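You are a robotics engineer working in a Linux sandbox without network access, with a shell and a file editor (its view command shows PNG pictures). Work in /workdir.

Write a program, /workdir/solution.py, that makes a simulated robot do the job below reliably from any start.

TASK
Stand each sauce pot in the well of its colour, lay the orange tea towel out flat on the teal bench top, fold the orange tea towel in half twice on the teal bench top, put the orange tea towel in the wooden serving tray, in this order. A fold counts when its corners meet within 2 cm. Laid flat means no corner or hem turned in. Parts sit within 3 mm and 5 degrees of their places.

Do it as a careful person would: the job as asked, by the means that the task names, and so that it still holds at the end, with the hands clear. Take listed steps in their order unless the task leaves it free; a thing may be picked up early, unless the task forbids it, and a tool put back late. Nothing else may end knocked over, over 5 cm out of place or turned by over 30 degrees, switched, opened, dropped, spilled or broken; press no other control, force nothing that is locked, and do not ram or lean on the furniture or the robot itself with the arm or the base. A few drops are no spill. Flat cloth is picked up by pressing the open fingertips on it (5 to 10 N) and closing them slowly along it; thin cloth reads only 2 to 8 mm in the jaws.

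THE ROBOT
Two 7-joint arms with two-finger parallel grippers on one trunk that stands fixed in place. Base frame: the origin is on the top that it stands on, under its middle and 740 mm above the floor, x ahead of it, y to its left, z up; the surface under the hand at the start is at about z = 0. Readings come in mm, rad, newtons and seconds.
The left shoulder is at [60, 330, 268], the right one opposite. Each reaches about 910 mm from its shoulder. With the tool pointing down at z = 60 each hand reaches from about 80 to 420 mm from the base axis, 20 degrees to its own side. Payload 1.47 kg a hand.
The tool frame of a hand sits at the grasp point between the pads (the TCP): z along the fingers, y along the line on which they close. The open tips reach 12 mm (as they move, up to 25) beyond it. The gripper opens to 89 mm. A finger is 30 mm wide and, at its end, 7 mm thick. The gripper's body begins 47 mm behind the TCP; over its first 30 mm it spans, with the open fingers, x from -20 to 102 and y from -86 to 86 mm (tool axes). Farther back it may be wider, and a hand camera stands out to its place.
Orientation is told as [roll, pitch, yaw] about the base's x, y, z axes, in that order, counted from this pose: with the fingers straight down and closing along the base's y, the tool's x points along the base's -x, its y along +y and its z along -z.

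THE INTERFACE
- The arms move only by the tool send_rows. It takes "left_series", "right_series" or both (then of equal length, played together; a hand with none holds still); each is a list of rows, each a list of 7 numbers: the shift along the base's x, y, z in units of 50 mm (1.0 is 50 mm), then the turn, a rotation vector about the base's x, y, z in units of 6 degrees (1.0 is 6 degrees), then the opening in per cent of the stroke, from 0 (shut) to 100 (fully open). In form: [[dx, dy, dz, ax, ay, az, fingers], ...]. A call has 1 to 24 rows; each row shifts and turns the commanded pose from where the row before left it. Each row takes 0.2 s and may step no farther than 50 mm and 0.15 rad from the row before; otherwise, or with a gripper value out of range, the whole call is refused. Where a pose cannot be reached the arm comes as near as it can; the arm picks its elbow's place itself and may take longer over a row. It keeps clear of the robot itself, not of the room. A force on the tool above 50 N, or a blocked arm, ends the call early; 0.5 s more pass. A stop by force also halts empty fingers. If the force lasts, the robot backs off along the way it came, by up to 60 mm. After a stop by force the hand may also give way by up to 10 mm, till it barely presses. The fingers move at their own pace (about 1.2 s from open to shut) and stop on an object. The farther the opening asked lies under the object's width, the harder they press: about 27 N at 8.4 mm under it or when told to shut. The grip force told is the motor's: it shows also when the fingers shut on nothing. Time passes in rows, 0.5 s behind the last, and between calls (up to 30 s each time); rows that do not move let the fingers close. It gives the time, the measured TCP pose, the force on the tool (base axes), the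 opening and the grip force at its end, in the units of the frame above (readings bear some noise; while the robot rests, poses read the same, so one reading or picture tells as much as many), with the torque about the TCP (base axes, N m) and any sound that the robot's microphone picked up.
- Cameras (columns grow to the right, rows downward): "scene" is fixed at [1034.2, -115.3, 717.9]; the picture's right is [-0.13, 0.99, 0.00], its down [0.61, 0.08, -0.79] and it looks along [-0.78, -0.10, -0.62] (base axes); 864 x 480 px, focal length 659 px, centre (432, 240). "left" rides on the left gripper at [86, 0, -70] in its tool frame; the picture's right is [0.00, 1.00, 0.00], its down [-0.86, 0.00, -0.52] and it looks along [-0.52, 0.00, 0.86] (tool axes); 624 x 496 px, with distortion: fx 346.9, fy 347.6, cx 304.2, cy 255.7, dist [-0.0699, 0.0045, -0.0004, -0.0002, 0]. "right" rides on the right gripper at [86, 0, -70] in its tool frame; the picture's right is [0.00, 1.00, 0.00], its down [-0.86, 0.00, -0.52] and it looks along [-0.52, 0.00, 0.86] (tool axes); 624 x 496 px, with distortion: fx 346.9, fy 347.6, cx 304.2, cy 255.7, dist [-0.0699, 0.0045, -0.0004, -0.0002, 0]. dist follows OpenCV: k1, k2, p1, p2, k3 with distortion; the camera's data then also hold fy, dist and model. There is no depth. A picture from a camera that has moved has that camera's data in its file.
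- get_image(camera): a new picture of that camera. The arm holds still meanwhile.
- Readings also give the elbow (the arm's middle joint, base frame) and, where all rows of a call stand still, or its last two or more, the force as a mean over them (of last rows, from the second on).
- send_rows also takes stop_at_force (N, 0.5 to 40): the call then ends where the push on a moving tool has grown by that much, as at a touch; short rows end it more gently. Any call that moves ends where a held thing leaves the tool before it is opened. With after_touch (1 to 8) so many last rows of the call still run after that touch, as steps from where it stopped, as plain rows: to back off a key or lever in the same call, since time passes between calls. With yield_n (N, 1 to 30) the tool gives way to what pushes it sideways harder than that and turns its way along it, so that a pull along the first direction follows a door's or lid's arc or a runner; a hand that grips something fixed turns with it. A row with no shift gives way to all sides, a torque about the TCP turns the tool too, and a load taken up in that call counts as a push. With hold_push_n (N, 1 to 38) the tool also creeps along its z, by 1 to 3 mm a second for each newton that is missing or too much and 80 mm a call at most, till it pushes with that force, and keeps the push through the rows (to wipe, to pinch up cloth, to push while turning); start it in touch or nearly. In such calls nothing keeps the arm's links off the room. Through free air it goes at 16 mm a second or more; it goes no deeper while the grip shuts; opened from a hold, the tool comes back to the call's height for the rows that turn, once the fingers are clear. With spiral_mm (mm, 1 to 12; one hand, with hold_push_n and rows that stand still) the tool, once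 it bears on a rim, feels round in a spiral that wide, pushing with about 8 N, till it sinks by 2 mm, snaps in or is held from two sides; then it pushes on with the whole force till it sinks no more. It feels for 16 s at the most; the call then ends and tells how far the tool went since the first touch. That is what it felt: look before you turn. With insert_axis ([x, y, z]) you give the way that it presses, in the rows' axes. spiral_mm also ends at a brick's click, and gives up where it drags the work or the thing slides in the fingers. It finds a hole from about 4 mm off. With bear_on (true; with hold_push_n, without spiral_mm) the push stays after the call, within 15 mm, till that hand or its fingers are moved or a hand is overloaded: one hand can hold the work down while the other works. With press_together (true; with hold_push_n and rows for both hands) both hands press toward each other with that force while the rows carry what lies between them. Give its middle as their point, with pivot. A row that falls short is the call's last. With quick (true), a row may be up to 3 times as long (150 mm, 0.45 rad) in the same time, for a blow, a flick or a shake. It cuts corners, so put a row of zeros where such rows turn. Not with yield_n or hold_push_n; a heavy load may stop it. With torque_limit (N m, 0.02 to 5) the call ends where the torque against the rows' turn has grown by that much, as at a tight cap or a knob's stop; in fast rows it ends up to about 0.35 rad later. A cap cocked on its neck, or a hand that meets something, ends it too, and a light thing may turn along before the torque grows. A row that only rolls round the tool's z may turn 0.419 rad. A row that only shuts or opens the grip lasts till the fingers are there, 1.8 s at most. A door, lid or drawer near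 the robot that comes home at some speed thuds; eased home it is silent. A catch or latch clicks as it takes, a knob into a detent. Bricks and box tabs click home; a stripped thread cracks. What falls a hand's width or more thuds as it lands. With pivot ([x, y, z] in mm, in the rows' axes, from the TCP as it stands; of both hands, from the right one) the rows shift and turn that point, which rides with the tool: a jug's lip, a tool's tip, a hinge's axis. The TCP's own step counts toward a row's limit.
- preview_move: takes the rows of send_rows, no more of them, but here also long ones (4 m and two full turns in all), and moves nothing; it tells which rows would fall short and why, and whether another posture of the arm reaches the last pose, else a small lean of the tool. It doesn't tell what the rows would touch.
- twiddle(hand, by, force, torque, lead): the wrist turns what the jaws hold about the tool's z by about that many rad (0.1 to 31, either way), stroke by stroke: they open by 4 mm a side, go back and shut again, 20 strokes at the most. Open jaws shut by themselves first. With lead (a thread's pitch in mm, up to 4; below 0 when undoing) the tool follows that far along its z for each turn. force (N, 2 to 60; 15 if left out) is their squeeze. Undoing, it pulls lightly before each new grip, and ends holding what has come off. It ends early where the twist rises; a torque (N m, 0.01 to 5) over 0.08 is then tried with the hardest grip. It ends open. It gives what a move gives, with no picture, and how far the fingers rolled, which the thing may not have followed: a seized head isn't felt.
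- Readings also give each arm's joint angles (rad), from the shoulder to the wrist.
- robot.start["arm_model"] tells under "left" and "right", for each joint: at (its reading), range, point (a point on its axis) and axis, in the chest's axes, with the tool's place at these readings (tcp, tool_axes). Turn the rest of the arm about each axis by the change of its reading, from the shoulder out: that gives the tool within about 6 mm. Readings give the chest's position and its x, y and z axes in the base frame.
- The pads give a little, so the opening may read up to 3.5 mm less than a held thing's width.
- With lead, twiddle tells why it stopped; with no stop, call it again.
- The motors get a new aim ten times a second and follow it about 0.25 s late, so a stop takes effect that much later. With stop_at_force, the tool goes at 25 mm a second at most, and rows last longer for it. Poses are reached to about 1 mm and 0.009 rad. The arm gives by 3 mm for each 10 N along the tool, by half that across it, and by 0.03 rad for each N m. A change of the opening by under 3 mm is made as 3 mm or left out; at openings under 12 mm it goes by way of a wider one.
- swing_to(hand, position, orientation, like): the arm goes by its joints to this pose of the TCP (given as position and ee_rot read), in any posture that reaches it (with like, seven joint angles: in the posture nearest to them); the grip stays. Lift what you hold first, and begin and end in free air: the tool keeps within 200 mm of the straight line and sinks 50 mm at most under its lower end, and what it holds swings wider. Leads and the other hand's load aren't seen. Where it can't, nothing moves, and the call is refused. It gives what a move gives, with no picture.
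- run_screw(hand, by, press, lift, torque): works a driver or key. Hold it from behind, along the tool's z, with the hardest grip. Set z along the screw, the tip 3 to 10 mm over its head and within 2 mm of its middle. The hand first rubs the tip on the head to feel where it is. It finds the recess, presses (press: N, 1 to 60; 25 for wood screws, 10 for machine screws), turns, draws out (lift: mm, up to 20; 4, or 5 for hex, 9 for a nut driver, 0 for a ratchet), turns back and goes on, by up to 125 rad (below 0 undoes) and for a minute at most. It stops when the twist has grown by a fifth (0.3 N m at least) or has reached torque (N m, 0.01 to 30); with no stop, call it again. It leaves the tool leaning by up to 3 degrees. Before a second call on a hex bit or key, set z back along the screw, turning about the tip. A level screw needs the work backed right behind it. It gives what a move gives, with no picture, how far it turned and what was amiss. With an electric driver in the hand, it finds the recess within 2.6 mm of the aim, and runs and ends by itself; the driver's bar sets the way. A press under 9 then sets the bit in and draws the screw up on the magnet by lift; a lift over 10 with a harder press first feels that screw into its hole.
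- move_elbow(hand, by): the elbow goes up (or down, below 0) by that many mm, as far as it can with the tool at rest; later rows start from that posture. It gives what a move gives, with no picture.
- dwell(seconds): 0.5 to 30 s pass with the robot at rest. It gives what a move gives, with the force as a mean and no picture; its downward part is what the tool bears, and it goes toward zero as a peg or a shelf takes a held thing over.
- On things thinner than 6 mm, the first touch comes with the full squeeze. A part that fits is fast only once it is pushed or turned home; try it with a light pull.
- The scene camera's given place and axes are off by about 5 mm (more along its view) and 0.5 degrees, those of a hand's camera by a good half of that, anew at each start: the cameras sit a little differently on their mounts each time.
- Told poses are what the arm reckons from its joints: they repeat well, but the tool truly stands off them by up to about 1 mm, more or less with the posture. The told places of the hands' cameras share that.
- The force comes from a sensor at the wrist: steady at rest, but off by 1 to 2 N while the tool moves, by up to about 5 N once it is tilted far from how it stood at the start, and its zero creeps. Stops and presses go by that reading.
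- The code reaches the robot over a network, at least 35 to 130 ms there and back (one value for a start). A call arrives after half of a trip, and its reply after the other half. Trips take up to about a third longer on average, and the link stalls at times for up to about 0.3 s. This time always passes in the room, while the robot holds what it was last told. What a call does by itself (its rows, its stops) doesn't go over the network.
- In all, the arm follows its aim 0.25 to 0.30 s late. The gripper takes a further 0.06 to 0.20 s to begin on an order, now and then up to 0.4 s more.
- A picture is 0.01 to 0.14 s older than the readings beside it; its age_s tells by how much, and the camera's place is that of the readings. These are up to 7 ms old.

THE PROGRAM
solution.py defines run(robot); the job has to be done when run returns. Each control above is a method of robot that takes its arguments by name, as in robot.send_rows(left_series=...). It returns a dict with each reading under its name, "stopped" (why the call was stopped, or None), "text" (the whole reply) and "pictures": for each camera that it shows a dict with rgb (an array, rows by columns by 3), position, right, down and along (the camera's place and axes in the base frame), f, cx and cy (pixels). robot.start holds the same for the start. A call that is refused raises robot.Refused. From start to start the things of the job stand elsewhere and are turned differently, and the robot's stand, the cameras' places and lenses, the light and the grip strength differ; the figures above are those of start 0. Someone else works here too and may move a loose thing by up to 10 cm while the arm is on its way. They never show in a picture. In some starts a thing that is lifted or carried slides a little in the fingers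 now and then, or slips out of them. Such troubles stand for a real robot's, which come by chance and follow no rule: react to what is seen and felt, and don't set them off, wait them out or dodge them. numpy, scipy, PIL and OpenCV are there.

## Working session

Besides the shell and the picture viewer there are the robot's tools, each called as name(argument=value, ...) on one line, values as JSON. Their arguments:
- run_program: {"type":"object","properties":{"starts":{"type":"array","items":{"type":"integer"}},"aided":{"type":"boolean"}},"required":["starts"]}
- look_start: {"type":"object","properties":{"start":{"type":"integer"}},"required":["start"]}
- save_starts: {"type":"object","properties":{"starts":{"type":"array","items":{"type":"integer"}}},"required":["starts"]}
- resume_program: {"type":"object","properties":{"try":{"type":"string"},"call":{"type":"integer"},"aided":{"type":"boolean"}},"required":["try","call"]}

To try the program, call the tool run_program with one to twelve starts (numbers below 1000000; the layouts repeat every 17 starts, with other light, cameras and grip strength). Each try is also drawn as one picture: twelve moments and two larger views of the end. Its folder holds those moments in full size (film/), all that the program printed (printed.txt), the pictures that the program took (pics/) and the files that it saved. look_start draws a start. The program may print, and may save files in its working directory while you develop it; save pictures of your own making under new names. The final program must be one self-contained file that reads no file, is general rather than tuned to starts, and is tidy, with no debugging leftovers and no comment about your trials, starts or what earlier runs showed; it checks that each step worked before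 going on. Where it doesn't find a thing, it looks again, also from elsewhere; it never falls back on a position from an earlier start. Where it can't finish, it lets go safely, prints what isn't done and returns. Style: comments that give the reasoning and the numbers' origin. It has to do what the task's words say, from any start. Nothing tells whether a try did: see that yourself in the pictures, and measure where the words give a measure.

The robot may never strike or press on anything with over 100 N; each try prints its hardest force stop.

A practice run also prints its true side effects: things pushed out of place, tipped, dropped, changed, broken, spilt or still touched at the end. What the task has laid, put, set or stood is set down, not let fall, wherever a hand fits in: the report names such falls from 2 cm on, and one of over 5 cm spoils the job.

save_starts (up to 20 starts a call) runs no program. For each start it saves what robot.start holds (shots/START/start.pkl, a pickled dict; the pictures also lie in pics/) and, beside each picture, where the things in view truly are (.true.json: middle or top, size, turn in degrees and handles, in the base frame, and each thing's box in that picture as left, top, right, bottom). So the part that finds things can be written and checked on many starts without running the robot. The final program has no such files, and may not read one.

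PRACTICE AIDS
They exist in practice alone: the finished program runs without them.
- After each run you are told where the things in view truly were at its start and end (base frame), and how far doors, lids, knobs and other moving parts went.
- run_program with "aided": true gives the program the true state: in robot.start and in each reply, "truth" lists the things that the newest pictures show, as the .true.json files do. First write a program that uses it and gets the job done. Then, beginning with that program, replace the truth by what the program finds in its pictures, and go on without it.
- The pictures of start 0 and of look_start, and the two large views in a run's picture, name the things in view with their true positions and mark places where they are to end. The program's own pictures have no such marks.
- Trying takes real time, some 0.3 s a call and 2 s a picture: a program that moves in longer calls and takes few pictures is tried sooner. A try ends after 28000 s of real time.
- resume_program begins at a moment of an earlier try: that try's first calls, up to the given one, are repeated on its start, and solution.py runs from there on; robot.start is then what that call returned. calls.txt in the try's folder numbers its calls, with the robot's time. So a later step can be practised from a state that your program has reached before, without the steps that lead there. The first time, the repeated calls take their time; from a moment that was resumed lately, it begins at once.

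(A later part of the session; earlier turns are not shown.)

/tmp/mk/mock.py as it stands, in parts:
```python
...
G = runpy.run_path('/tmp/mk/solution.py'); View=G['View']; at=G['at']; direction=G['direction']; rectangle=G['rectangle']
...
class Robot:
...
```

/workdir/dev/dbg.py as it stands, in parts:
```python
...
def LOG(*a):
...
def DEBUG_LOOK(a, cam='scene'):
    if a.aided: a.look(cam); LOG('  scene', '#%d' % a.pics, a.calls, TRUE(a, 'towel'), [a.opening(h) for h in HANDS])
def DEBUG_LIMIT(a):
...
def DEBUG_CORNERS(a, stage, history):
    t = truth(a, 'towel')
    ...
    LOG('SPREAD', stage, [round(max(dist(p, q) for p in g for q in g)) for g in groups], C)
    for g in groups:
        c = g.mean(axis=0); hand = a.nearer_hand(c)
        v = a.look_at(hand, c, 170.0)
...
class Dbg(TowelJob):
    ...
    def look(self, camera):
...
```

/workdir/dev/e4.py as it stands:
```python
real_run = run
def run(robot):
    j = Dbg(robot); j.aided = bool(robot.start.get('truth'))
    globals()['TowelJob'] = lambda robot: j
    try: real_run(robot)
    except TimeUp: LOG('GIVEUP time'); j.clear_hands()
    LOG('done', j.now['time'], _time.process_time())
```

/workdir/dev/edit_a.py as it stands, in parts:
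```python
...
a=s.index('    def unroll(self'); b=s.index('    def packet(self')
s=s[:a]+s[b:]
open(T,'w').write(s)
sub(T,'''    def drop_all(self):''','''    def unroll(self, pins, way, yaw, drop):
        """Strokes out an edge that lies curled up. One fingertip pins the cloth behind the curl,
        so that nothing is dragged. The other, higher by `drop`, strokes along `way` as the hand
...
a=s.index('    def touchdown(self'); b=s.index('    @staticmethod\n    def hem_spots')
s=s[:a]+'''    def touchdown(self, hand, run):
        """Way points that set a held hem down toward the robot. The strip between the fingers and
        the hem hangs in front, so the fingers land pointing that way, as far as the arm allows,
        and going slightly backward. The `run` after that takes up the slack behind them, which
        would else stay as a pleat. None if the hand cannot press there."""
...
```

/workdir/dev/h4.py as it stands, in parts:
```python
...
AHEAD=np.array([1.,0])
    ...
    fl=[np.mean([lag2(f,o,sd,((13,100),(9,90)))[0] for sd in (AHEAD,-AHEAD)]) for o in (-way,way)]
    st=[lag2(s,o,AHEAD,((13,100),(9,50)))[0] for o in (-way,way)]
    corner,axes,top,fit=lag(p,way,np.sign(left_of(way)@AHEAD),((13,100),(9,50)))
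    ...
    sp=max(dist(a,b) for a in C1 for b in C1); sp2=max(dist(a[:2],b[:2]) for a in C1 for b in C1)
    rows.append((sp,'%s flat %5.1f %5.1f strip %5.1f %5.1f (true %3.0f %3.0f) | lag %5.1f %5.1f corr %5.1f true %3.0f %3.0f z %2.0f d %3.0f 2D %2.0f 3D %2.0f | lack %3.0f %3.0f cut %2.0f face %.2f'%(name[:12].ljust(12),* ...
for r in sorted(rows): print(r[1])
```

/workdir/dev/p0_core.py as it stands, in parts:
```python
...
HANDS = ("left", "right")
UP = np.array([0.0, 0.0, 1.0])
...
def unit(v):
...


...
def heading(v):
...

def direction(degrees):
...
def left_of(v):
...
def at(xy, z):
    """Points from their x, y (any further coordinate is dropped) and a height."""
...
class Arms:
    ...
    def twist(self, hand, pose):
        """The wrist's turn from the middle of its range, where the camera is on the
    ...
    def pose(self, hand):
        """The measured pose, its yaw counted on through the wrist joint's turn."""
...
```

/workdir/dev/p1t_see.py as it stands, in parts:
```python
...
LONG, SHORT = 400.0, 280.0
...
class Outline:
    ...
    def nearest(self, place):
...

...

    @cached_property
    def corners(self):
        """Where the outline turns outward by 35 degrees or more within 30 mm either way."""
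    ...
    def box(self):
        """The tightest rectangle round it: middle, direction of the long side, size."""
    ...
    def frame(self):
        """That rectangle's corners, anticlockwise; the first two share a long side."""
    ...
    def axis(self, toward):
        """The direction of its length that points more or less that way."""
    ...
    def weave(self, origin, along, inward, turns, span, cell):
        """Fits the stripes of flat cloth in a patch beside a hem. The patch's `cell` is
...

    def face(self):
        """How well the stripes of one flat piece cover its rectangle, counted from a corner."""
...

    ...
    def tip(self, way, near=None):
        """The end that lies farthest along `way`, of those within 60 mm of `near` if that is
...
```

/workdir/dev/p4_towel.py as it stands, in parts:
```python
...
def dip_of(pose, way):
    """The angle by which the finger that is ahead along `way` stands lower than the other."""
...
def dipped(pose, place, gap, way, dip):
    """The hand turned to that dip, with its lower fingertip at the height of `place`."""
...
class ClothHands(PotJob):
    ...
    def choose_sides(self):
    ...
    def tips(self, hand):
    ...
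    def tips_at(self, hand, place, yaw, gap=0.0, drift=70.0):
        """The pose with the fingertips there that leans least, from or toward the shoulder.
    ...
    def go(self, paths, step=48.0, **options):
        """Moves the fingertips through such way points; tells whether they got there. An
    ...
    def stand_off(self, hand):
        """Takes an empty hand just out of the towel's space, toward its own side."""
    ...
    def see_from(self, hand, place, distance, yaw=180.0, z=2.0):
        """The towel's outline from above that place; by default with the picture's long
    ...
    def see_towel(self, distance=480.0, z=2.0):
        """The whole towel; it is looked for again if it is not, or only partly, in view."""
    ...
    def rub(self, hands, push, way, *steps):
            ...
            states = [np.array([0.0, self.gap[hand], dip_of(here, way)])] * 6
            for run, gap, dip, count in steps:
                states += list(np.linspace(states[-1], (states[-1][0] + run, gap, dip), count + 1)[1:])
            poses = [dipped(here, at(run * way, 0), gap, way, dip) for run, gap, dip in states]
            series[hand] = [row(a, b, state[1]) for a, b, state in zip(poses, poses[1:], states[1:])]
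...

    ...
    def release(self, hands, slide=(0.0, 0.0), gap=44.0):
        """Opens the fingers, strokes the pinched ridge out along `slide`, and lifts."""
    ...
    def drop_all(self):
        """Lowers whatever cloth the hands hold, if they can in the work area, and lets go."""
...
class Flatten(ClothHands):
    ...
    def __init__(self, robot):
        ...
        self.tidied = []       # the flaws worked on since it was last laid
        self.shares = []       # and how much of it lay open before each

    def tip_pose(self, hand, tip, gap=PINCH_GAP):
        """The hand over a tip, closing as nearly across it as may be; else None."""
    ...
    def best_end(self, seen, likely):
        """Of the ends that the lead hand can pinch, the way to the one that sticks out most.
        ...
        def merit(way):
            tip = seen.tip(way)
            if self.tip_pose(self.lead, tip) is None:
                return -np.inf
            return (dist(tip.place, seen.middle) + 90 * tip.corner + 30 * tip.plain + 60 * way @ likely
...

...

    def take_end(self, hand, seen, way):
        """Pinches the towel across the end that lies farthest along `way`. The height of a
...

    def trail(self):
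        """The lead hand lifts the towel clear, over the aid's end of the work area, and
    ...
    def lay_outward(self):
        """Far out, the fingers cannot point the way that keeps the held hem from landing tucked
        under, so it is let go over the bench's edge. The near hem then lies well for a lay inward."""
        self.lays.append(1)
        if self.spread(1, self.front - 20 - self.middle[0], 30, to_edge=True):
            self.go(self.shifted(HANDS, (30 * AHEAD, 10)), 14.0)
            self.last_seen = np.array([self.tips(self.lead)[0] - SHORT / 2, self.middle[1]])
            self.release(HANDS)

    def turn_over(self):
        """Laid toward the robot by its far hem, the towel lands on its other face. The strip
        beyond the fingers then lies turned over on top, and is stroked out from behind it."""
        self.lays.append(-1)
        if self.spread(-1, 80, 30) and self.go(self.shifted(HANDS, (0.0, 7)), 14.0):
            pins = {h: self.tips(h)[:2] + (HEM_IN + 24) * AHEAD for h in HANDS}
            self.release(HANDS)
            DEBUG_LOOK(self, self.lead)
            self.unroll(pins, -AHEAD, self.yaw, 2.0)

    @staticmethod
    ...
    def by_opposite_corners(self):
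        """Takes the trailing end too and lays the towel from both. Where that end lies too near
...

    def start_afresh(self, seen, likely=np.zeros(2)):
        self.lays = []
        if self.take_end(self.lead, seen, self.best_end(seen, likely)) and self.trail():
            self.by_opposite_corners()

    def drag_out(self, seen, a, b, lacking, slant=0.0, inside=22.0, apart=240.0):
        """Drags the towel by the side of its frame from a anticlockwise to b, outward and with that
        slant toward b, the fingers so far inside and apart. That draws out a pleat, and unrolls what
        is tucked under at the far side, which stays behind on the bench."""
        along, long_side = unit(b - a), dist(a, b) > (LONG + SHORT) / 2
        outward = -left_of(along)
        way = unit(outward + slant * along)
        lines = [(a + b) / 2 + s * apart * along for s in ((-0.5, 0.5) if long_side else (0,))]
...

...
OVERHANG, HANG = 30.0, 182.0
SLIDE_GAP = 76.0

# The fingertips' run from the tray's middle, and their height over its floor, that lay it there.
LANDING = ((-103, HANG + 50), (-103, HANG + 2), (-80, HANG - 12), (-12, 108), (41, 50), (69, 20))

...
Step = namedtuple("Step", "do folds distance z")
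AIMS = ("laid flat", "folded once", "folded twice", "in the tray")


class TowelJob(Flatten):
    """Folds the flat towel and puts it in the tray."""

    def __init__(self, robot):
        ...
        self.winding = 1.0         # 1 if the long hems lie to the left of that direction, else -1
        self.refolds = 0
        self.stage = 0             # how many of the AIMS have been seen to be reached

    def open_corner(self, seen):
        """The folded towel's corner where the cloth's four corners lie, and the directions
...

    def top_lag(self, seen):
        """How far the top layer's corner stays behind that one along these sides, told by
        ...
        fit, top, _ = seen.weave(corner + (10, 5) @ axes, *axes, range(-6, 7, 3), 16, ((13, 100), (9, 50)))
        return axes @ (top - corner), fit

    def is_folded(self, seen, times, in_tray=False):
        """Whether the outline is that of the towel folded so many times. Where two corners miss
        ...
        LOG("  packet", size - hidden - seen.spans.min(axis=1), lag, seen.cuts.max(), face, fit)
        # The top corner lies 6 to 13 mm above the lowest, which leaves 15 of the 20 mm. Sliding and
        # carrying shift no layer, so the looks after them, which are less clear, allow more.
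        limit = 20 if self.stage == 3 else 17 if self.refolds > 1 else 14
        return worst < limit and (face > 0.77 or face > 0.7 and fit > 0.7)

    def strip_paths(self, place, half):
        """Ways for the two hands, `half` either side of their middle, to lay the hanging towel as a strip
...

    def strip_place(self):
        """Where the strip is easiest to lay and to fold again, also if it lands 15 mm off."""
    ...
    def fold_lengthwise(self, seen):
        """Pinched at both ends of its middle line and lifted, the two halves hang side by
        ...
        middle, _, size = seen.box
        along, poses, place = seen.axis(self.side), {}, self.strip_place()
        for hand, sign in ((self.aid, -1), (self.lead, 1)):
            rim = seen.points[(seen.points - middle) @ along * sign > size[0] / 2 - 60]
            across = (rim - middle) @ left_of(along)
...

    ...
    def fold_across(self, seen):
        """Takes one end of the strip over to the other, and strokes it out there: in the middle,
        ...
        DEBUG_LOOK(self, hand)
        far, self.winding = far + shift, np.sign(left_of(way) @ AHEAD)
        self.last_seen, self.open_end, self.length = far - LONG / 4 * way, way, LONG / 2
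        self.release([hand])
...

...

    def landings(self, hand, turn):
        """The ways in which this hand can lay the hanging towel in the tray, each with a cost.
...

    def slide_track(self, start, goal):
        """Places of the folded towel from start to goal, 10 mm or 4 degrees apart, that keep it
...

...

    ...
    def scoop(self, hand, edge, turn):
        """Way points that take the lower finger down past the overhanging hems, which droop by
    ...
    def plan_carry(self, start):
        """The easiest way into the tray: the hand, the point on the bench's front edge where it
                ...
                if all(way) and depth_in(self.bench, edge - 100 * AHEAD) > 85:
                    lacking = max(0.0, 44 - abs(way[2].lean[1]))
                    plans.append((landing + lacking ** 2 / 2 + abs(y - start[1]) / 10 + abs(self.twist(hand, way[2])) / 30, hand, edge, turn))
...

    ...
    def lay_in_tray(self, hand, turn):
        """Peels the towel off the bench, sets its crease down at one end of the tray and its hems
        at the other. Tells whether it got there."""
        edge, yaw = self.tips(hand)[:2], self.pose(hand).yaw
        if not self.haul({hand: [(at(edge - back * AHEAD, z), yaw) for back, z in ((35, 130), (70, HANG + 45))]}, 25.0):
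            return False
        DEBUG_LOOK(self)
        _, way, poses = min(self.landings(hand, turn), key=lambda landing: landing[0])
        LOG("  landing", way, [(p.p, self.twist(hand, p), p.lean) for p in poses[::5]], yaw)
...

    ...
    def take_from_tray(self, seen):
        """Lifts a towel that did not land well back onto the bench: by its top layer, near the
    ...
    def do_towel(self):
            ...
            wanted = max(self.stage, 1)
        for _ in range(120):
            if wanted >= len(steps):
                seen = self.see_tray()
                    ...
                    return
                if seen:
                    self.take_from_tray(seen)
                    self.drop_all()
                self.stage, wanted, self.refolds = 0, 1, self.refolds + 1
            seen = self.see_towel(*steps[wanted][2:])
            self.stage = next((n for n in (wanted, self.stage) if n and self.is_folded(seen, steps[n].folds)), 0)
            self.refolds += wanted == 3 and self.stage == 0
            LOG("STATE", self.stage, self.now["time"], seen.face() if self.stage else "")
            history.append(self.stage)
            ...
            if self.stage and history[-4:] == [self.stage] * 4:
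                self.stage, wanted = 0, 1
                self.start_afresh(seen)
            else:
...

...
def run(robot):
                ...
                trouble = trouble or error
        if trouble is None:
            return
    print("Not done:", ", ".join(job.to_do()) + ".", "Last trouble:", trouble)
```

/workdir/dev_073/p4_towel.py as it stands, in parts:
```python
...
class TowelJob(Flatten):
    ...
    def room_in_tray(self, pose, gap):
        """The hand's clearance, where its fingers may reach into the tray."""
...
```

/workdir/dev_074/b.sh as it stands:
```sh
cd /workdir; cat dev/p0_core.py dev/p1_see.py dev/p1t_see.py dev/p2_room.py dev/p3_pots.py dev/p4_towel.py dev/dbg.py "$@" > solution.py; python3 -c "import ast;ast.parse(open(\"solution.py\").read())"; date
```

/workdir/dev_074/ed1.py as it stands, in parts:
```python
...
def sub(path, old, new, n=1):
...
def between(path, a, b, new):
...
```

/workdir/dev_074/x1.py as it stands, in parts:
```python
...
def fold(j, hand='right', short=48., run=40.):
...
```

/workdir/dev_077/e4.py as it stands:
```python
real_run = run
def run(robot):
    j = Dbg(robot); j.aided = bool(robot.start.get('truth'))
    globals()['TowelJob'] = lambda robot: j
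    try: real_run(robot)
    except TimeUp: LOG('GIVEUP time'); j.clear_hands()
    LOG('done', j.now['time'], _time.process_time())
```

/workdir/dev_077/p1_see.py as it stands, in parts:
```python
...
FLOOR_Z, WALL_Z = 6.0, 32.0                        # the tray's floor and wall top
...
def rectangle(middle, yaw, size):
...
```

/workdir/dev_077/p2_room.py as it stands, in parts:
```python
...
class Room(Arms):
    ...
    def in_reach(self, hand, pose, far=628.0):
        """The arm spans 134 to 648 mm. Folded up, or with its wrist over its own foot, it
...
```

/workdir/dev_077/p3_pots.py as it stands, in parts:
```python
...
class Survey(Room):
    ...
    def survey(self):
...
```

```bash
cd /workdir/dev; cp p4_towel.py p4_towel_081.py; cp p1t_see.py p1t_see_081.py; cat > ed82.py <<'EOF'
from ed1 import *
P='p4_towel.py'
# 1 lay_outward
sub(P,'''        under, so it is let go over the bench's edge. The near hem then lies well for a lay inward."""
''','''        under, so it is let go over the bench's edge. The near hem then lies well for a lay inward.
        The aid holds on till a look shows enough cloth on the bench to keep the rest from falling."""
''')
sub(P,'''            self.last_seen = np.array([self.tips(self.lead)[0] - SHORT / 2, self.middle[1]])
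            self.release(HANDS)
''','''            self.last_seen = np.array([self.tips(self.lead)[0] - SHORT / 2, self.middle[1]])
            self.release([self.lead])
            seen = self.see_from(self.lead, self.last_seen, 420.0)
            if not (seen and seen.share > 0.45):
                LOG("HAULBACK", seen and seen.share)
                self.stand_off(self.lead)
                self.last_seen, over = self.middle, self.tips(self.aid)[:2] - 50 * AHEAD
                for z in (420, 330, 250, 170):
                    if self.go({self.aid: [(at(over, 120), self.yaw), (at(self.middle - 150 * self.side, z), self.yaw)]}, 30.0):
                        return
                self.go({self.aid: [(at(self.middle - 100 * AHEAD - 150 * self.side, 40), self.yaw)]}, 30.0)
            self.release([self.aid])
''')
# 2 landings
sub(P,"(-12, 108), (41, 50), (69, 20))","(-12, 108), (35, 50), (63, 20))")
between(P,"    def landings(self, hand, turn):","    def slide_track(",'''    def landings(self, hand, turn, short=0.0):
        """The ways in which this hand can lay the towel in the tray when it hangs that much short,
        each with a cost. A hand that leans along the hems lets the towel hang askew, so that counts
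        threefold. One that leans back over the towel bends its hems least, and so shifts no layer."""
        stations = [(run - short * (run > 0), z - short * (z > 100)) for run, z in LANDING]
        for end, flip in itertools.product((0, 180), (0, 180)):
            way = direction(self.tray.yaw + end)
            places = [at(self.tray.middle + run * way, FLOOR_Z + z) for run, z in stations]
            poses = [self.tips_at(hand, place, heading(way) + turn + flip, drift=10.0) for place in places]
            if not all(poses):
                continue
            cost = np.mean([3 * abs(p.lean[0]) + max(0.0, -dip_of(p, way)) + abs(self.twist(hand, p)) / 30 for p in poses])
            for dip in range(40, -21, -10):
                last = dipped(poses[-1], places[-1] - 4 * UP, 0.0, way, dip)
                if self.in_reach(hand, last) and self.room_in_tray(last, 8.0) > 5:
                    yield cost + flip + 0.8 * (40 - dip), way, poses[:-1] + [last]
                    break

''')
sub(P,'''        edge, yaw = self.tips(hand)[:2], self.pose(hand).yaw
''','''        edge, yaw = self.tips(hand)[:2], self.pose(hand).yaw
        short = max(0.0, FLAT_SCOOP - abs(self.pose(hand).lean[1]))   # a steep pad takes up a millimetre a degree
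''')
sub(P,"min(self.landings(hand, turn), key=lambda landing: landing[0])","min([*self.landings(hand, turn, short)] or self.landings(hand, turn), key=lambda landing: landing[0])")
sub(P,"lacking = max(0.0, 44 - abs(way[2].lean[1]))","lacking = max(0.0, FLAT_SCOOP - abs(way[2].lean[1]))")
sub(P,"SLIDE_GAP = 76.0\n","SLIDE_GAP = 76.0\nFLAT_SCOOP = 44.0   # from this lean on, a pad slips under these hems without crumpling them\n")
# 3 rub
sub(P,'''            for run, gap, dip, count in steps:
''','''            for run, gap, dip, count in steps:
                count = max(count, int(abs(dip - states[-1][2]) / 7) + 1)   # a row may turn by 8.6 degrees
''')
# 4 cycle escape
sub(P,'''        self.shares = []       # and how much of it lay open before each
''','''        self.shares = []       # and how much of it lay open before each
        self.fruitless = 0     # fresh starts in a row that led to no lay from a hem
''')
sub(P,'''    def take_end(self, hand, seen, way):''','''    def take_end(self, hand, seen, way, near=None):''')
sub(P,'''        tip = seen.tip(way)
        low = self.tip_pose(hand, tip)
''','''        tip = seen.tip(way, near)
        low = self.tip_pose(hand, tip)
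''')
between(P,"    def start_afresh(","    def drag_out(",'''    def start_afresh(self, seen, likely=np.zeros(2)):
        """Takes the towel by an end. One that keeps landing as a rope is taken by its side instead."""
        self.fruitless, self.lays = 0 if self.lays else self.fruitless + 1, []
        way, near = self.best_end(seen, likely), None
        if self.fruitless > 2 and seen.share < 0.4:
            self.fruitless, way = 0, left_of(seen.axis(left_of(AHEAD)))
            near = seen.points[seen.nearest(seen.middle + 80 * way)]
            LOG("BYSIDE", near)
        if self.take_end(self.lead, seen, way, near) and self.trail():
            self.by_opposite_corners()

''')
# 5 stripe bias, 6 budget
sub(P,'''        self.refolds = 0
''','''        self.weave_shift = np.zeros(2)   # from the flat towel's middle to that of its stripes
        self.top_inset = 0.0       # how much farther in they therefore begin at the end that lies on top
''')
sub(P,"        return axes @ (top - corner), fit\n","        return axes @ (top - corner) - (self.top_inset, 0.0), fit\n")
sub(P,'''        # The top corner lies 6 to 13 mm above the lowest, which leaves 15 of the 20 mm. Sliding and
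        # carrying shift no layer, so the looks after them, which are less clear, allow more.
        limit = 20 if self.stage == 3 else 17 if self.refolds > 1 else 14
''','''        # The top corner lies 6 to 13 mm above the lowest, which leaves 15 of the 20 mm. The looks
        # after sliding and carrying are less clear, and allow more; so does the last fold in time.
        limit = 20 if self.stage == 3 or self.now["time"] > TIME_LIMIT - REFOLD_TIME else 14
''')
sub(P,'''        along, poses, place = seen.axis(self.side), {}, self.strip_place()
''','''        along, poses, place = seen.axis(self.side), {}, self.strip_place()
        self.weave_shift = np.mean([origin for _, origin, _ in seen.weaves(((13, 100), (9, 90)))], axis=0) - middle
''')
sub(P,'''        far, self.winding = far + shift, np.sign(left_of(way) @ AHEAD)
''','''        far, self.winding, self.top_inset = far + shift, np.sign(left_of(way) @ AHEAD), self.weave_shift @ way
        LOG("  inset", self.top_inset)
''')
sub(P,"                self.stage, wanted, self.refolds = 0, 1, self.refolds + 1\n","                self.stage, wanted = 0, 1\n")
sub(P,"            self.refolds += wanted == 3 and self.stage == 0\n","")
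sub(P,'''        for _ in range(120):
''','''        while self.now["time"] < TIME_LIMIT or wanted >= len(steps) - 1:
''')
sub(P,'''AIMS = ("laid flat", "folded once", "folded twice", "in the tray")
''','''AIMS = ("laid flat", "folded once", "folded twice", "in the tray")

# Seconds after which no new attempt is begun, and what it takes to lay the towel flat and fold it.
TIME_LIMIT, REFOLD_TIME = 2000.0, 400.0
''')
sub(P,'''        if trouble is None:
            return
''','''        if trouble is None:
            return
        if job.now["time"] > TIME_LIMIT:
            break
''')
Q='p1t_see.py'
between(Q,"    def face(self):","    @cached_property\n    def hems",'''    def weaves(self, cell):
        """Such a fit from each corner of its rectangle."""
        sides = [(unit(self.frame[k ^ 1] - self.frame[k]), unit(self.frame[3 - k] - self.frame[k])) for k in range(4)]
        return [self.weave(corner + 4 * along, along, inward, (-2, 0, 2), 12, cell) for corner, (along, inward) in zip(self.frame, sides)]

    def face(self):
        """How well the stripes of one flat piece cover its rectangle."""
        return max(fit for fit, _, _ in self.weaves([(10, side - 20) for side in self.box[2]]))

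''')
sub('dbg.py',"    if a.aided: a.look(cam); LOG(","    if 0: a.look(cam); LOG(")
sub('dbg.py',"    for g in groups:\n        c = g.mean","    for g in []:\n        c = g.mean")
EOF
python3 ed82.py; cd ..; sh dev/b.sh dev/e4.py; head -20 dev/g1.py; cd dev; sed -i "s/    st=\[lag2/    ws=(np.mean([o for _,o,_ in f.weaves(((13,100),(9,90)))],axis=0)-f.box[0])@way\n    st=[lag2/; s/face %.2f'%(/face %.2f ws %.1f vs %.1f'%(/; s/p.face())))/p.face(),ws,(fl[0]-fl[1])\/2)))/" h4.py; timeout 200 python3 h4.py
```

```text
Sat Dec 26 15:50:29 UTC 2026
import sys,glob,re; sys.path.insert(0,'/workdir/dev')
from o1 import *
import pickle
def samples(*runs):
  for d in sorted(sum((glob.glob('/workdir/runs/%s_*'%r) for r in runs),[])):
    if not __import__("os").path.exists(d+"/log.txt"): continue
    L=open(d+'/log.txt').read().split('\n')
    F=sorted((f for f in glob.glob(d+'/pics/*.png') if '/000_' not in f),key=lambda f:int(f.split('/')[-1].split('_')[0]))
    mount={l.split()[2]:np.array(json.loads(re.search(r'\[.*?\]',l).group())) for l in L if l.startswith('mount')}
    last=None
    for i,l in enumerate(L):
        if l.startswith('  pic') and '{' in l: last=l
        if not l.startswith('FOLD') or l.startswith('FOLD ()'): continue
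        def get(p):
            n=int(re.search(r'#(\d+)',p).group(1)); C=np.array(json.loads(re.search(r'(\[\[.*?\]\])',p).group(1)),float)
            return View(load(F[n-1]),mount.get(p.split()[2],np.zeros(6))),C,n
        v=[np.array(json.loads(x),float) for x in re.findall(r'(\[[^\[\]]*\])',l)][-2:]
        way=unit(v[1]-v[0]); nxt=None; op=0
        for m in L[i+1:i+24]:
            if m.startswith(('STATE','FOLD')): break
074_start83  flat   5.2  -3.5 strip   6.0  -4.9 (true   2  11) | lag   6.0   3.0 corr   1.6 true   3   1 z  5 d   2 2D  5 3D  6 | lack   7   8 cut  4 face 0.89 ws 4.0 vs 4.4
081_start106 flat  -2.0   3.5 strip  -1.1   2.2 (true   8  -2) | lag   0.1   2.7 corr   2.8 true   3   6 z  8 d  -2 2D  8 3D  8 | lack   3   4 cut  5 face 0.89 ws -1.0 vs -2.7
081_start112 flat  -3.4   5.9 strip  -0.5   4.0 (true   8  -4) | lag   2.0   2.9 corr   6.7 true   5   3 z  9 d  -3 2D  9 3D 10 | lack   4   4 cut  8 face 0.89 ws -5.1 vs -4.6
081_start109 flat  -1.4   5.1 strip  -1.5   5.9 (true   5   0) | lag  -2.2  12.8 corr   1.1 true   2   9 z 10 d  -3 2D  9 3D 12 | lack   3   0 cut  5 face 0.90 ws -3.5 vs -3.2
081_start105 flat  -1.3   8.9 strip   3.4   4.2 (true   6  -8) | lag   6.0  -3.0 corr  11.1 true  12   0 z  8 d   2 2D 13 3D 14 | lack   0   1 cut  6 face 0.89 ws -5.5 vs -5.1
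077_start93  flat   6.6  -0.9 strip   6.0  -0.0 (true   2  13) | lag  10.2  -1.0 corr   6.4 true   8   0 z 13 d   3 2D  9 3D 15 | lack   5   4 cut  3 face 0.91 ws 3.5 vs 3.8
077_start85  flat   0.6   5.2 strip  -2.1   7.5 (true  -6   6) | lag  10.0   9.0 corr  12.3 true  14   0 z 12 d  14 2D 15 3D 17 | lack   1   2 cut  6 face 0.83 ws -4.5 vs -2.3
081_start114 flat   2.1   7.1 strip  -5.7   5.9 (true  14   1) | lag   1.8  10.7 corr   4.3 true   3  11 z 18 d   3 2D 11 3D 17 | lack   3   5 cut 10 face 0.86 ws -2.4 vs -2.5
081_start116 flat   5.1  -0.1 strip   4.7  -2.0 (true   0   1) | lag   5.7  12.9 corr   3.1 true   2   7 z 13 d   2 2D 15 3D 18 | lack   0   2 cut  4 face 0.87 ws 3.0 vs 2.6
081_start115 flat  -2.3   4.3 strip  -6.0   7.1 (true  -6   8) | lag  15.8   7.5 corr  19.1 true  17   2 z  7 d  17 2D 18 3D 18 | lack   4   4 cut  9 face 0.74 ws -1.6 vs -3.3
081_start117 flat  -0.2   5.4 strip   1.7   4.4 (true   8  -1) | lag  -2.0   5.0 corr   0.8 true   7   8 z 18 d   2 2D  8 3D 19 | lack   4   3 cut  4 face 0.89 ws -3.0 vs -2.8
081_start104 flat  -2.8   6.8 strip  -2.6   5.7 (true   2  -8) | lag  12.5  -4.9 corr  17.4 true  13   1 z 12 d  13 2D 18 3D 19 | lack   2   0 cut  6 face 0.91 ws -3.4 vs -4.8
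074_start74  flat  -3.4   3.8 strip  -5.6   2.3 (true  -5   5) | lag   8.3  11.1 corr  11.9 true  17   4 z 16 d  17 2D 18 3D 19 | lack   2  -1 cut 10 face 0.75 ws -3.4 vs -3.6
081_start107 flat   8.3  -2.1 strip   5.8  -1.4 (true  -1  12) | lag  22.0   5.0 corr  16.8 true  17   3 z  9 d  17 2D 19 3D 19 | lack  11  -4 cut 21 face 0.76 ws 4.5 vs 5.2
074_start77  flat  10.1   0.4 strip   4.6   0.2 (true  -0   4) | lag   5.8  20.9 corr   0.9 true   5  10 z 13 d   5 2D 21 3D 21 | lack  -3  -0 cut  6 face 0.85 ws 4.0 vs 4.9
077_start86  flat   7.2  -3.1 strip   4.6   0.8 (true  -5   9) | lag  22.6  -2.0 corr  17.5 true  19   2 z  6 d  19 2D 21 3D 21 | lack   9   3 cut 10 face 0.80 ws 4.6 vs 5.1
074_start81  flat  -2.3   4.5 strip  -3.7   6.2 (true   3   2) | lag  10.0   5.0 corr  13.4 true  20   4 z 12 d  20 2D 20 3D 22 | lack   1   1 cut  8 face 0.74 ws -5.5 vs -3.4
077_start91  flat   0.5   6.2 strip  -5.0   8.0 (true -10   5) | lag  14.0   5.0 corr  16.8 true  20   0 z 11 d  20 2D 21 3D 22 | lack   1   2 cut  7 face 0.88 ws -2.5 vs -2.8
074_start68  flat  -4.1   3.6 strip  -5.9   4.1 (true   1  -1) | lag   4.4   8.0 corr   8.3 true  19   6 z  6 d  19 2D 23 3D 23 | lack  -4   4 cut  8 face 0.74 ws -3.8 vs -3.8
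077_start94  flat   5.8  -1.0 strip   5.3   0.3 (true  -3   4) | lag  24.0  -5.0 corr  20.6 true  21   0 z 10 d  21 2D 22 3D 24 | lack   8   5 cut 14 face 0.83 ws 2.5 vs 3.4
081_start107 flat  -2.0   9.9 strip  -3.3   7.2 (true  -3  12) | lag   7.9   6.9 corr  13.9 true  18   0 z 16 d  14 2D 20 3D 24 | lack   3   2 cut  6 face 0.90 ws -3.5 vs -6.0
077_start98  flat   5.6  -4.1 strip   0.3  -0.3 (true  -4   2) | lag  24.2  -0.5 corr  19.3 true  20   0 z  9 d  20 2D 25 3D 25 | lack   3   3 cut 18 face 0.83 ws 2.5 vs 4.9
077_start87  flat   4.8  -1.8 strip   4.5  -0.0 (true   1   6) | lag  20.0   4.8 corr  16.7 true  18   6 z 12 d  18 2D 25 3D 25 | lack   7   5 cut 19 face 0.79 ws 3.0 vs 3.3
077_start98  flat   6.4   1.1 strip  -7.6   4.2 (true -22  10) | lag  20.0   3.0 corr  17.3 true  20   4 z 22 d  20 2D 22 3D 27 | lack   1   4 cut  8 face 0.80 ws 2.0 vs 2.7
077_start96  flat  -1.1   7.9 strip  -1.1   4.1 (true   7   1) | lag  -4.4  10.0 corr   0.1 true   0  12 z  7 d  -4 2D 29 3D 29 | lack  -2   2 cut  7 face 0.87 ws -4.5 vs -4.5
077_start88  flat   7.3  -3.4 strip   4.2   2.7 (true  -6  11) | lag  26.1   3.7 corr  20.7 true  25   2 z  7 d  25 2D 30 3D 30 | lack   6  -2 cut 18 face 0.83 ws 5.0 vs 5.4
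077_start84  flat   6.4  -2.7 strip  -2.5   0.9 (true  -2   4) | lag  26.1  -0.7 corr  21.6 true  24   0 z  7 d  24 2D 30 3D 30 | lack   4   4 cut 23 face 0.86 ws 3.0 vs 4.5
```

```bash
cd /workdir/dev; cat > ed83.py <<'EOF'
from ed1 import *
P='p4_towel.py'
between(P,"        # The top corner lies 6 to 13 mm above","    def strip_paths(",'''        # The looks after sliding and carrying are less clear, and allow more; so does the last fold.
        if self.stage == 3 or self.late():
            return worst < 20 and (face > 0.77 or face > 0.7 and fit > 0.7)
        # The top corner lies up to 15 mm above the lowest, which leaves 13 of the 20 mm. Stripes fit
        # a neat top layer by 0.85, and one that has a buckle in it by 0.75.
        return worst < 13 and face > 0.78

''')
sub(P,'''    def open_corner(self, seen):''','''    def late(self):
        return self.now["time"] > TIME_LIMIT - REFOLD_TIME

    def open_corner(self, seen):''')
sub(P,'''        while self.now["time"] < TIME_LIMIT or wanted >= len(steps) - 1:
''','''        while self.now["time"] < TIME_LIMIT or wanted >= len(steps):
''')
sub(P,'''                if seen:
                    self.take_from_tray(seen)
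''','''                if seen and self.late():
                    self.stage = 2
                    break
                if seen:
                    self.take_from_tray(seen)
''')
sub(P,'''# Seconds after which no new attempt is begun, and what it takes to lay the towel flat and fold it.
TIME_LIMIT, REFOLD_TIME = 2000.0, 400.0''','''# Seconds after which no more steps are begun, and what it takes from a heap to the tray.
TIME_LIMIT, REFOLD_TIME = 2000.0, 550.0''')
EOF
python3 ed83.py; cd ..; sh dev/b.sh dev/e4.py; cat dev/mock.py | head -80; (OMP_NUM_THREADS=1 M=a timeout 150 python3 dev/mock.py 3 > /tmp/ma.txt 2>&1 &  OMP_NUM_THREADS=1 M=b FLAT=1 timeout 150 python3 dev/mock.py 5 > /tmp/mb.txt 2>&1; wait); tail -5 /tmp/ma.txt /tmp/mb.txt; grep -c . /tmp/mocka/log.txt /tmp/mockb/log.txt; grep -n "Error\|GIVEUP\|HAULBACK\|BYSIDE\|inset\|CARRY\|landing" /tmp/mock[ab]/log.txt | head -20
```

```text
"""Crude kinematic stand-in for the robot: only for catching programming errors."""
import sys, pickle, json, numpy as np, cv2, runpy, os
from scipy.spatial.transform import Rotation as Rot
G = runpy.run_path('/workdir/solution.py'); View=G['View']; at=G['at']; direction=G['direction']; rectangle=G['rectangle']
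R0=np.diag([-1.,1,-1])
COL={'red':(195,85,77),'white':(238,238,228),'green':(108,160,95),'yellow':(220,183,80)}
SAID=set()
def once(*a):
    if (a[0],a[1]//15) not in SAID: SAID.add((a[0],a[1]//15)); print(*a)
class Cloth:
    def __init__(s,c,k):
        s.n=(16,11); U=np.stack(np.meshgrid(np.linspace(-199,199,16),np.linspace(-134,134,11),indexing='ij'),-1).reshape(-1,2); s.U=U
        a=k*1.1; W=U@direction([a*57,a*57+90]); s.X=at(c+np.c_[50*np.sin(W[:,0]/70)+.1*W[:,1],90*np.sin(W[:,1]/90)+.1*W[:,0]],1.)
        if os.environ.get('FLAT'): s.X=at(np.array([355,-340.])+U[:,::-1]*(1.04,1),1.)
        s.D=np.linalg.norm(U[:,None]-U,axis=2); s.I,s.J=np.nonzero(np.triu(s.D<40,1)); s.L=s.D[s.I,s.J]; s.pin={}
    def step(s,tips):
        if not s.pin and s.X[:,2].max()<3: return
        X=s.X; N=len(X)
        for _ in range(8):
            X[:,2]=np.maximum(X[:,2]-12,1)
            for it in range(8):
                d=X[s.J]-X[s.I]; l=np.linalg.norm(d,axis=1)+1e-6; e=(l-s.L)/l; air=(X[s.I,2]>3)|(X[s.J,2]>3); c=(np.where(e>0,e,np.maximum(e,-1)*.5*air))[:,None]*d*.22
                w=np.where(X[:,2]>3,1,.5)
                for k in range(3): X[:,k]+=w*(np.bincount(s.I,c[:,k],N)-np.bincount(s.J,c[:,k],N))
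                for h,(i,o) in s.pin.items():
                    d=X-tips[h]; l=np.linalg.norm(d,axis=1)+1e-6; X[:]=tips[h]+d*np.minimum(1,s.D[i]/l)[:,None]
                for h,(i,o) in s.pin.items(): X[i]=tips[h]
                X[:,2]=np.maximum(X[:,2],1)
    def taut(s,tips):
        return len(s.pin)==2 and np.linalg.norm(tips['left']-tips['right'])>s.D[s.pin['left'][0],s.pin['right'][0]]
class Robot:
    class Refused(Exception): pass
    def __init__(s,k):
        s.start=pickle.load(open(f'/workdir/shots/{k}/start.pkl','rb')); s.t=0; s.calls=0
        T={x['name']:x for x in json.load(open(f'/workdir/shots/{k}/pics/000_scene.true.json'))['things']}
        s.p={h:np.array(s.start[h+'_position']) for h in('left','right')}; s.R={h:R0.copy() for h in s.p}; s.g={h:89. for h in s.p}
        s.pots={c:at(T[n+' sauce pot']['centre'],0) for c,n in zip(COL,('chilli','garlic','mint','mango'))}
        s.tray=G['Tray'](T['serving tray']['top'][:2],T['serving tray']['yaw']+90); s.held={}
        s.bench=rectangle(np.array(T.get('teal bench top',{'top':{5:[150,150],7:[200,-100]}.get(k%17,[180,50])})['top'][:2]),0,np.array([690,1290]))
        s.ch={h:G['Chain'](s.start['arm_model'][h],np.array(s.start['chest position'])) for h in s.p}; s.q={h:np.array(s.start[h+'_joint angles']) for h in s.p}; s.rear=0; s.swings=0
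        s.cloth=Cloth(np.array(T['orange tea towel']['centre'][:2]),k)
    def reply(s,stopped=None):
        r={'stopped':stopped,'text':'every row is in reach','time':s.t,'pictures':{},'truth':[{'name':'towel','own_corners':s.cloth.X[[0,10,165,175]].round().tolist()}]}; s.calls+=1
        for h in s.p:
            y=330 if h=='left' else -330
            tw=G['wrap'](G['Pose'].of(s.p[h],s.R[h]).yaw-G['heading'](s.p[h][:2]-[60,y])-180)
            r.update({h+'_position':s.p[h].round(1).tolist(),h+'_ee_rot':Rot.from_matrix(s.R[h]@R0).as_euler('xyz').tolist(),h+'_opening':s.g[h],h+'_contact_force':[0,0,0],h+'_torque':[0,0,0],h+'_mean force':[0,0,0],h+'_gripper_force':0,h+'_elbow':s.ch[h].state(s.q[h])[0][3].tolist(),h+'_joint angles':s.q[h].tolist()})
        return r
    def send_rows(s,left_series=None,right_series=None,**k):
        json.dumps([left_series,right_series,k])
        if left_series and right_series: assert len(left_series)==len(right_series)
        for n in range(len(left_series or right_series)):
            for h,rows in (('left',left_series),('right',right_series)):
                if rows is None: continue
                assert 1<=len(rows)<=24
                r=rows[n]
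                q=3 if k.get('quick') else 1
                assert np.linalg.norm(r[:3])<=q and np.radians(6*np.linalg.norm(r[3:6]))<=.15*q and 0<=r[6]<=100,r
                s.p[h]=s.p[h]+50*np.array(r[:3]); s.R[h]=Rot.from_rotvec(6*np.array(r[3:6]),degrees=True).as_matrix()@s.R[h]
                s.q[h]=s.ch[h].solve(s.q[h],s.p[h],s.R[h])[0]; P,A,t,_=s.ch[h].state(s.q[h]); s.rear=min(s.rear,G['elbow_rear'](P[3,0],A[3,0]))
                if np.linalg.norm(t-s.p[h])>8: once('ik',s.calls,h,s.p[h].round(),t.round())
                if (s.q[h]<s.ch[h].range[:,0]).any() or (s.q[h]>s.ch[h].range[:,1]).any(): once('limit',s.calls,h,np.degrees(s.q[h]).round())
                g=r[6]*.89
                if g>36: s.held.pop(h,None)
                elif h not in s.held:
                    for c,p in s.pots.items():
                        if np.linalg.norm(p+[0,0,56]-s.p[h])<15: s.held[h]=(c,s.R[h].T@(p-s.p[h]))
                tip=s.p[h]+25*s.R[h][:,2]
                if g>10: s.cloth.pin.pop(h,None)
                elif g<1 and s.g[h]>5 and h not in s.held:
                    d=np.linalg.norm(s.cloth.X-tip,axis=1)
                    if d.min()<28: s.cloth.pin[h]=(d.argmin(),0)
                s.g[h]=33. if h in s.held else max(g,(6. if os.environ.get('FLAT') else 3.)*(h in s.cloth.pin))
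                if h in s.held: s.pots[s.held[h][0]]=s.p[h]+s.R[h]@s.held[h][1]
            tips={h:s.p[h]+25*s.R[h][:,2] for h in s.p}; s.cloth.step(tips)
            if k.get('stop_at_force')==3 and s.cloth.taut(tips): return s.reply('as was asked')
            if np.linalg.norm(s.p['left']-s.p['right'])<170: once('hands close',s.calls,s.p)
        s.t+=.2*len(left_series or right_series)+.6
        return s.reply()
    def preview_move(s,left_series=None,right_series=None,**k):
/tmp/mocka/log.txt:284
/tmp/mockb/log.txt:260
/tmp/mocka/log.txt:283:GIVEUP time
/tmp/mockb/log.txt:64:BYSIDE [254,-210]
/tmp/mockb/log.txt:189:HAULBACK 0.314
/tmp/mockb/log.txt:231:BYSIDE [251,-173]
/tmp/mockb/log.txt:259:BYSIDE [250,-192]
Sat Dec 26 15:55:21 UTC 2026tail: option used in invalid context -- 5
```

```bash
cd /workdir; tail -n 4 /tmp/ma.txt; tail -n 4 /tmp/mb.txt; sed -n 80,140p dev/mock.py; sed -n 186,194p /tmp/mockb/log.txt | cut -c1-200; python3 -m pyflakes solution.py 2>&1 | head
```

```text
3 t=1059 837 swings 11 rear -147 6; GIVEUP time; done 1059 119;  [1.1, 2.1, 3.1, 1.3]
    def preview_move(s,left_series=None,right_series=None,**k):
        if len(left_series or right_series)>24: print('long preview'); raise s.Refused()
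        return s.reply()
    def dwell(s,seconds): return s.reply()
    def swing_to(s,hand,position,orientation,like=None):
        s.p[hand]=np.array(position); s.R[hand]=Rot.from_euler('xyz',orientation).as_matrix()@R0; q=np.array(like)
        for _ in range(6): q=s.ch[hand].solve(q,s.p[hand],s.R[hand])[0]
        s.q[hand]=q; s.t+=1.5; s.swings+=1; return s.reply()
    def get_image(s,camera):
        p=dict(s.start['pictures'][camera])
        if camera!='scene':
            R=s.R[camera]; p.update(position=s.p[camera]+R@[86,0,-70],right=R@[0,1,0],down=R@[-.8556,0,-.5176],along=R@[-.5176,0,.8556])
        v=View(p); im=np.zeros_like(p['rgb']); im[:]=(110,120,60)
        def poly(P,c,dense=False):
            if dense: P=np.concatenate([np.linspace(a,b,40) for a,b in zip(P,np.roll(P,-1,0))])
            u=v.project(P); u=u[u[:,0]>-9000]
            if len(u)>2: cv2.fillPoly(im,[cv2.convexHull((u*16).astype(np.int32))],c,cv2.LINE_AA,4)
        poly(at(s.bench,0),(88,130,130),True); poly(at(s.tray.footprint,5),(120,97,68),True)
        poly(at(rectangle(s.tray.middle,s.tray.yaw,np.array([240,194])),16),(163,131,93),True); C=direction(np.arange(0,360,10.))
        X=s.cloth.X.reshape(16,11,3)
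        for i in range(15):
            for j in range(10): poly(X[i:i+2,j:j+2].reshape(4,3),(190,118,70))
        for c,w in zip(COL,s.tray.wells): poly(at(w+23*C,24),COL[c]); poly(at(w+19*C,24),(120,97,68))
        for c,q in sorted(s.pots.items(),key=lambda i:-np.linalg.norm(i[1]-v.origin)): poly(np.r_[at(q[:2]+17.3*C,max(q[2],24*(q[2]>3))),at(q[:2]+17.3*C,q[2]+60)],COL[c])
        p['rgb']=im; cv2.imwrite('%03d.jpg'%s.calls,im[:,:,::-1]); r=s.reply(); r['pictures']={camera:p}; return r
os.makedirs('/tmp/mock'+os.environ.get('M','')+'',exist_ok=True); os.chdir('/tmp/mock'+os.environ.get('M','')+'')
for k in sys.argv[1:]:
    os.system('rm -f /tmp/mock'+os.environ.get('M','')+'/*')
    r=Robot(int(k)); G['run'](r); print(k,'t=%.0f'%r.t,r.calls,'swings',r.swings,'rear %.0f'%r.rear,os.popen('grep -cE "^(plan|relay)" log.txt; grep -E "GIVEUP|FENCE|no travel|no hover|UNREACH|no pinch|Error" log.txt|head -6; tail -1 log.txt').read().replace('\n','; '),[round(float(np.linalg.norm(r.pots[c][:2]-w)),1) for c,w in zip(COL,r.tray.wells)])
  span 330 1 (6 6) 644
  lay 0 45
  pic #70 right t 656 (0.314 ([388,-55] 79.6 [372,156]) [223,61] [370,147] [484,7,2,12] 0.933) {[[342,125,1],[397,130,1],[370,-227,1],[373,-223,1]]}
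HAULBACK 0.314
  pic #71 right t 677 (0.0579 ([286,-22] 75.1 [126,68]) [122,55] [126,66] [251,189,495,691] 1) {[[283,-49,1],[279,-43,1],[274,4,1],[283,18,1]]}
STATE 0 677 
FLATTEN heap 677
  pic #72 right t 680 (0.0553 ([286,-21] 75.1 [124,65]) [120,53] [124,63] [291,215,754,2655] 1) {[[283,-49,1],[279,-43,1],[274,4,1],[283,18,1]]}
  end right ([292,41] [298,17] True False) ([291,41] [298,17] True False)
python3.13: No module named pyflakes
```

```bash
cd /workdir; cat > dev/m2.py <<'EOF'
import sys,os
ks=sys.argv[1:]; sys.argv=sys.argv[:1]
exec(open('/workdir/dev/mock.py').read())
for k in ks:
    r=Robot(int(k)); j=G['Dbg'](r); j.aided=False
    j.survey(); j.choose_sides()
    out=[]
    for hand in G['HANDS']:
        for turn in (90,-90):
            L=sorted(j.landings(hand,turn),key=lambda l:l[0])
            if L: out.append('%s%+d c%.0f dip%.0f l0 %.0f'%(hand[0],turn,L[0][0],G['dip_of'](L[0][2][-1],L[0][1]),np.mean([abs(p.lean[0]) for p in L[0][2]])))
    p=j.plan_carry(np.r_[j.middle+(40,0)+100*j.side,G['heading'](j.side)])
    print(k,out,'->',p and (p[0],p[1].round(),p[2],abs(j.scoop(*p[:3])[2].lean[1])),flush=True)
    if os.environ.get('FLAT'):
        seen=j.see_towel(); print(j.fold_lengthwise(seen), j.weave_shift); j.drop_all(); seen=j.see_towel(); print(j.fold_across(seen), j.top_inset); j.drop_all(); seen=j.see_towel(); print(j.top_lag(seen), j.is_folded(seen,2), seen.face())
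        j.has_cloth=lambda h:True; print(j.lay_in_tray(p[0],p[2]))
EOF
(OMP_NUM_THREADS=1 M=a timeout 70 python3 dev/m2.py 15 10 0 1 2 3 4 5 6 7 > /tmp/ma.txt 2>&1 &  OMP_NUM_THREADS=1 M=b FLAT=1 timeout 70 python3 dev/m2.py 0 > /tmp/mb.txt 2>&1; OMP_NUM_THREADS=1 M=b timeout 40 python3 dev/m2.py 8 9 11 12 13 14 16 >> /tmp/mb.txt 2>&1; wait); cat /tmp/ma.txt /tmp/mb.txt
```

```text
15 ['l+90 c13 dip40 l0 3', 'l-90 c32 dip40 l0 10', 'r+90 c35 dip40 l0 10', 'r-90 c32 dip40 l0 10'] -> ('right', array([ 539., -459.]), -90, np.float64(48.0))
10 ['l+90 c32 dip40 l0 10', 'l-90 c34 dip40 l0 10'] -> ('left', array([539., -29.]), 90, np.float64(34.0))
0 ['l+90 c1 dip40 l0 0', 'l-90 c0 dip40 l0 0', 'r+90 c3 dip40 l0 0', 'r-90 c3 dip40 l0 0'] -> ('right', array([ 539., -499.]), 90, np.float64(48.0))
1 ['l+90 c17 dip40 l0 5', 'l-90 c23 dip40 l0 7', 'r+90 c76 dip-20 l0 6', 'r-90 c79 dip-20 l0 6'] -> ('right', array([ 539., -359.]), 90, np.float64(48.0))
2 ['l+90 c14 dip40 l0 4', 'l-90 c13 dip40 l0 4', 'r+90 c32 dip0 l0 0', 'r-90 c212 dip0 l0 0'] -> ('right', array([ 539., -444.]), 90, np.float64(48.0))
0 ['l+90 c1 dip40 l0 0', 'l-90 c0 dip40 l0 0', 'r+90 c3 dip40 l0 0', 'r-90 c3 dip40 l0 0'] -> ('right', array([ 539., -499.]), 90, np.float64(48.0))
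False [ 2. -5.]
False 0.0
(array([ 26., -11.]), 0.22098130754328985) False 0.09199192464581911
True
8 ['l+90 c62 dip10 l0 11', 'l-90 c40 dip40 l0 12', 'r+90 c3 dip40 l0 0', 'r-90 c3 dip40 l0 0'] -> ('right', array([ 539., -424.]), 90, np.float64(48.0))
9 ['l+90 c7 dip40 l0 2', 'l-90 c32 dip40 l0 10'] -> None
```

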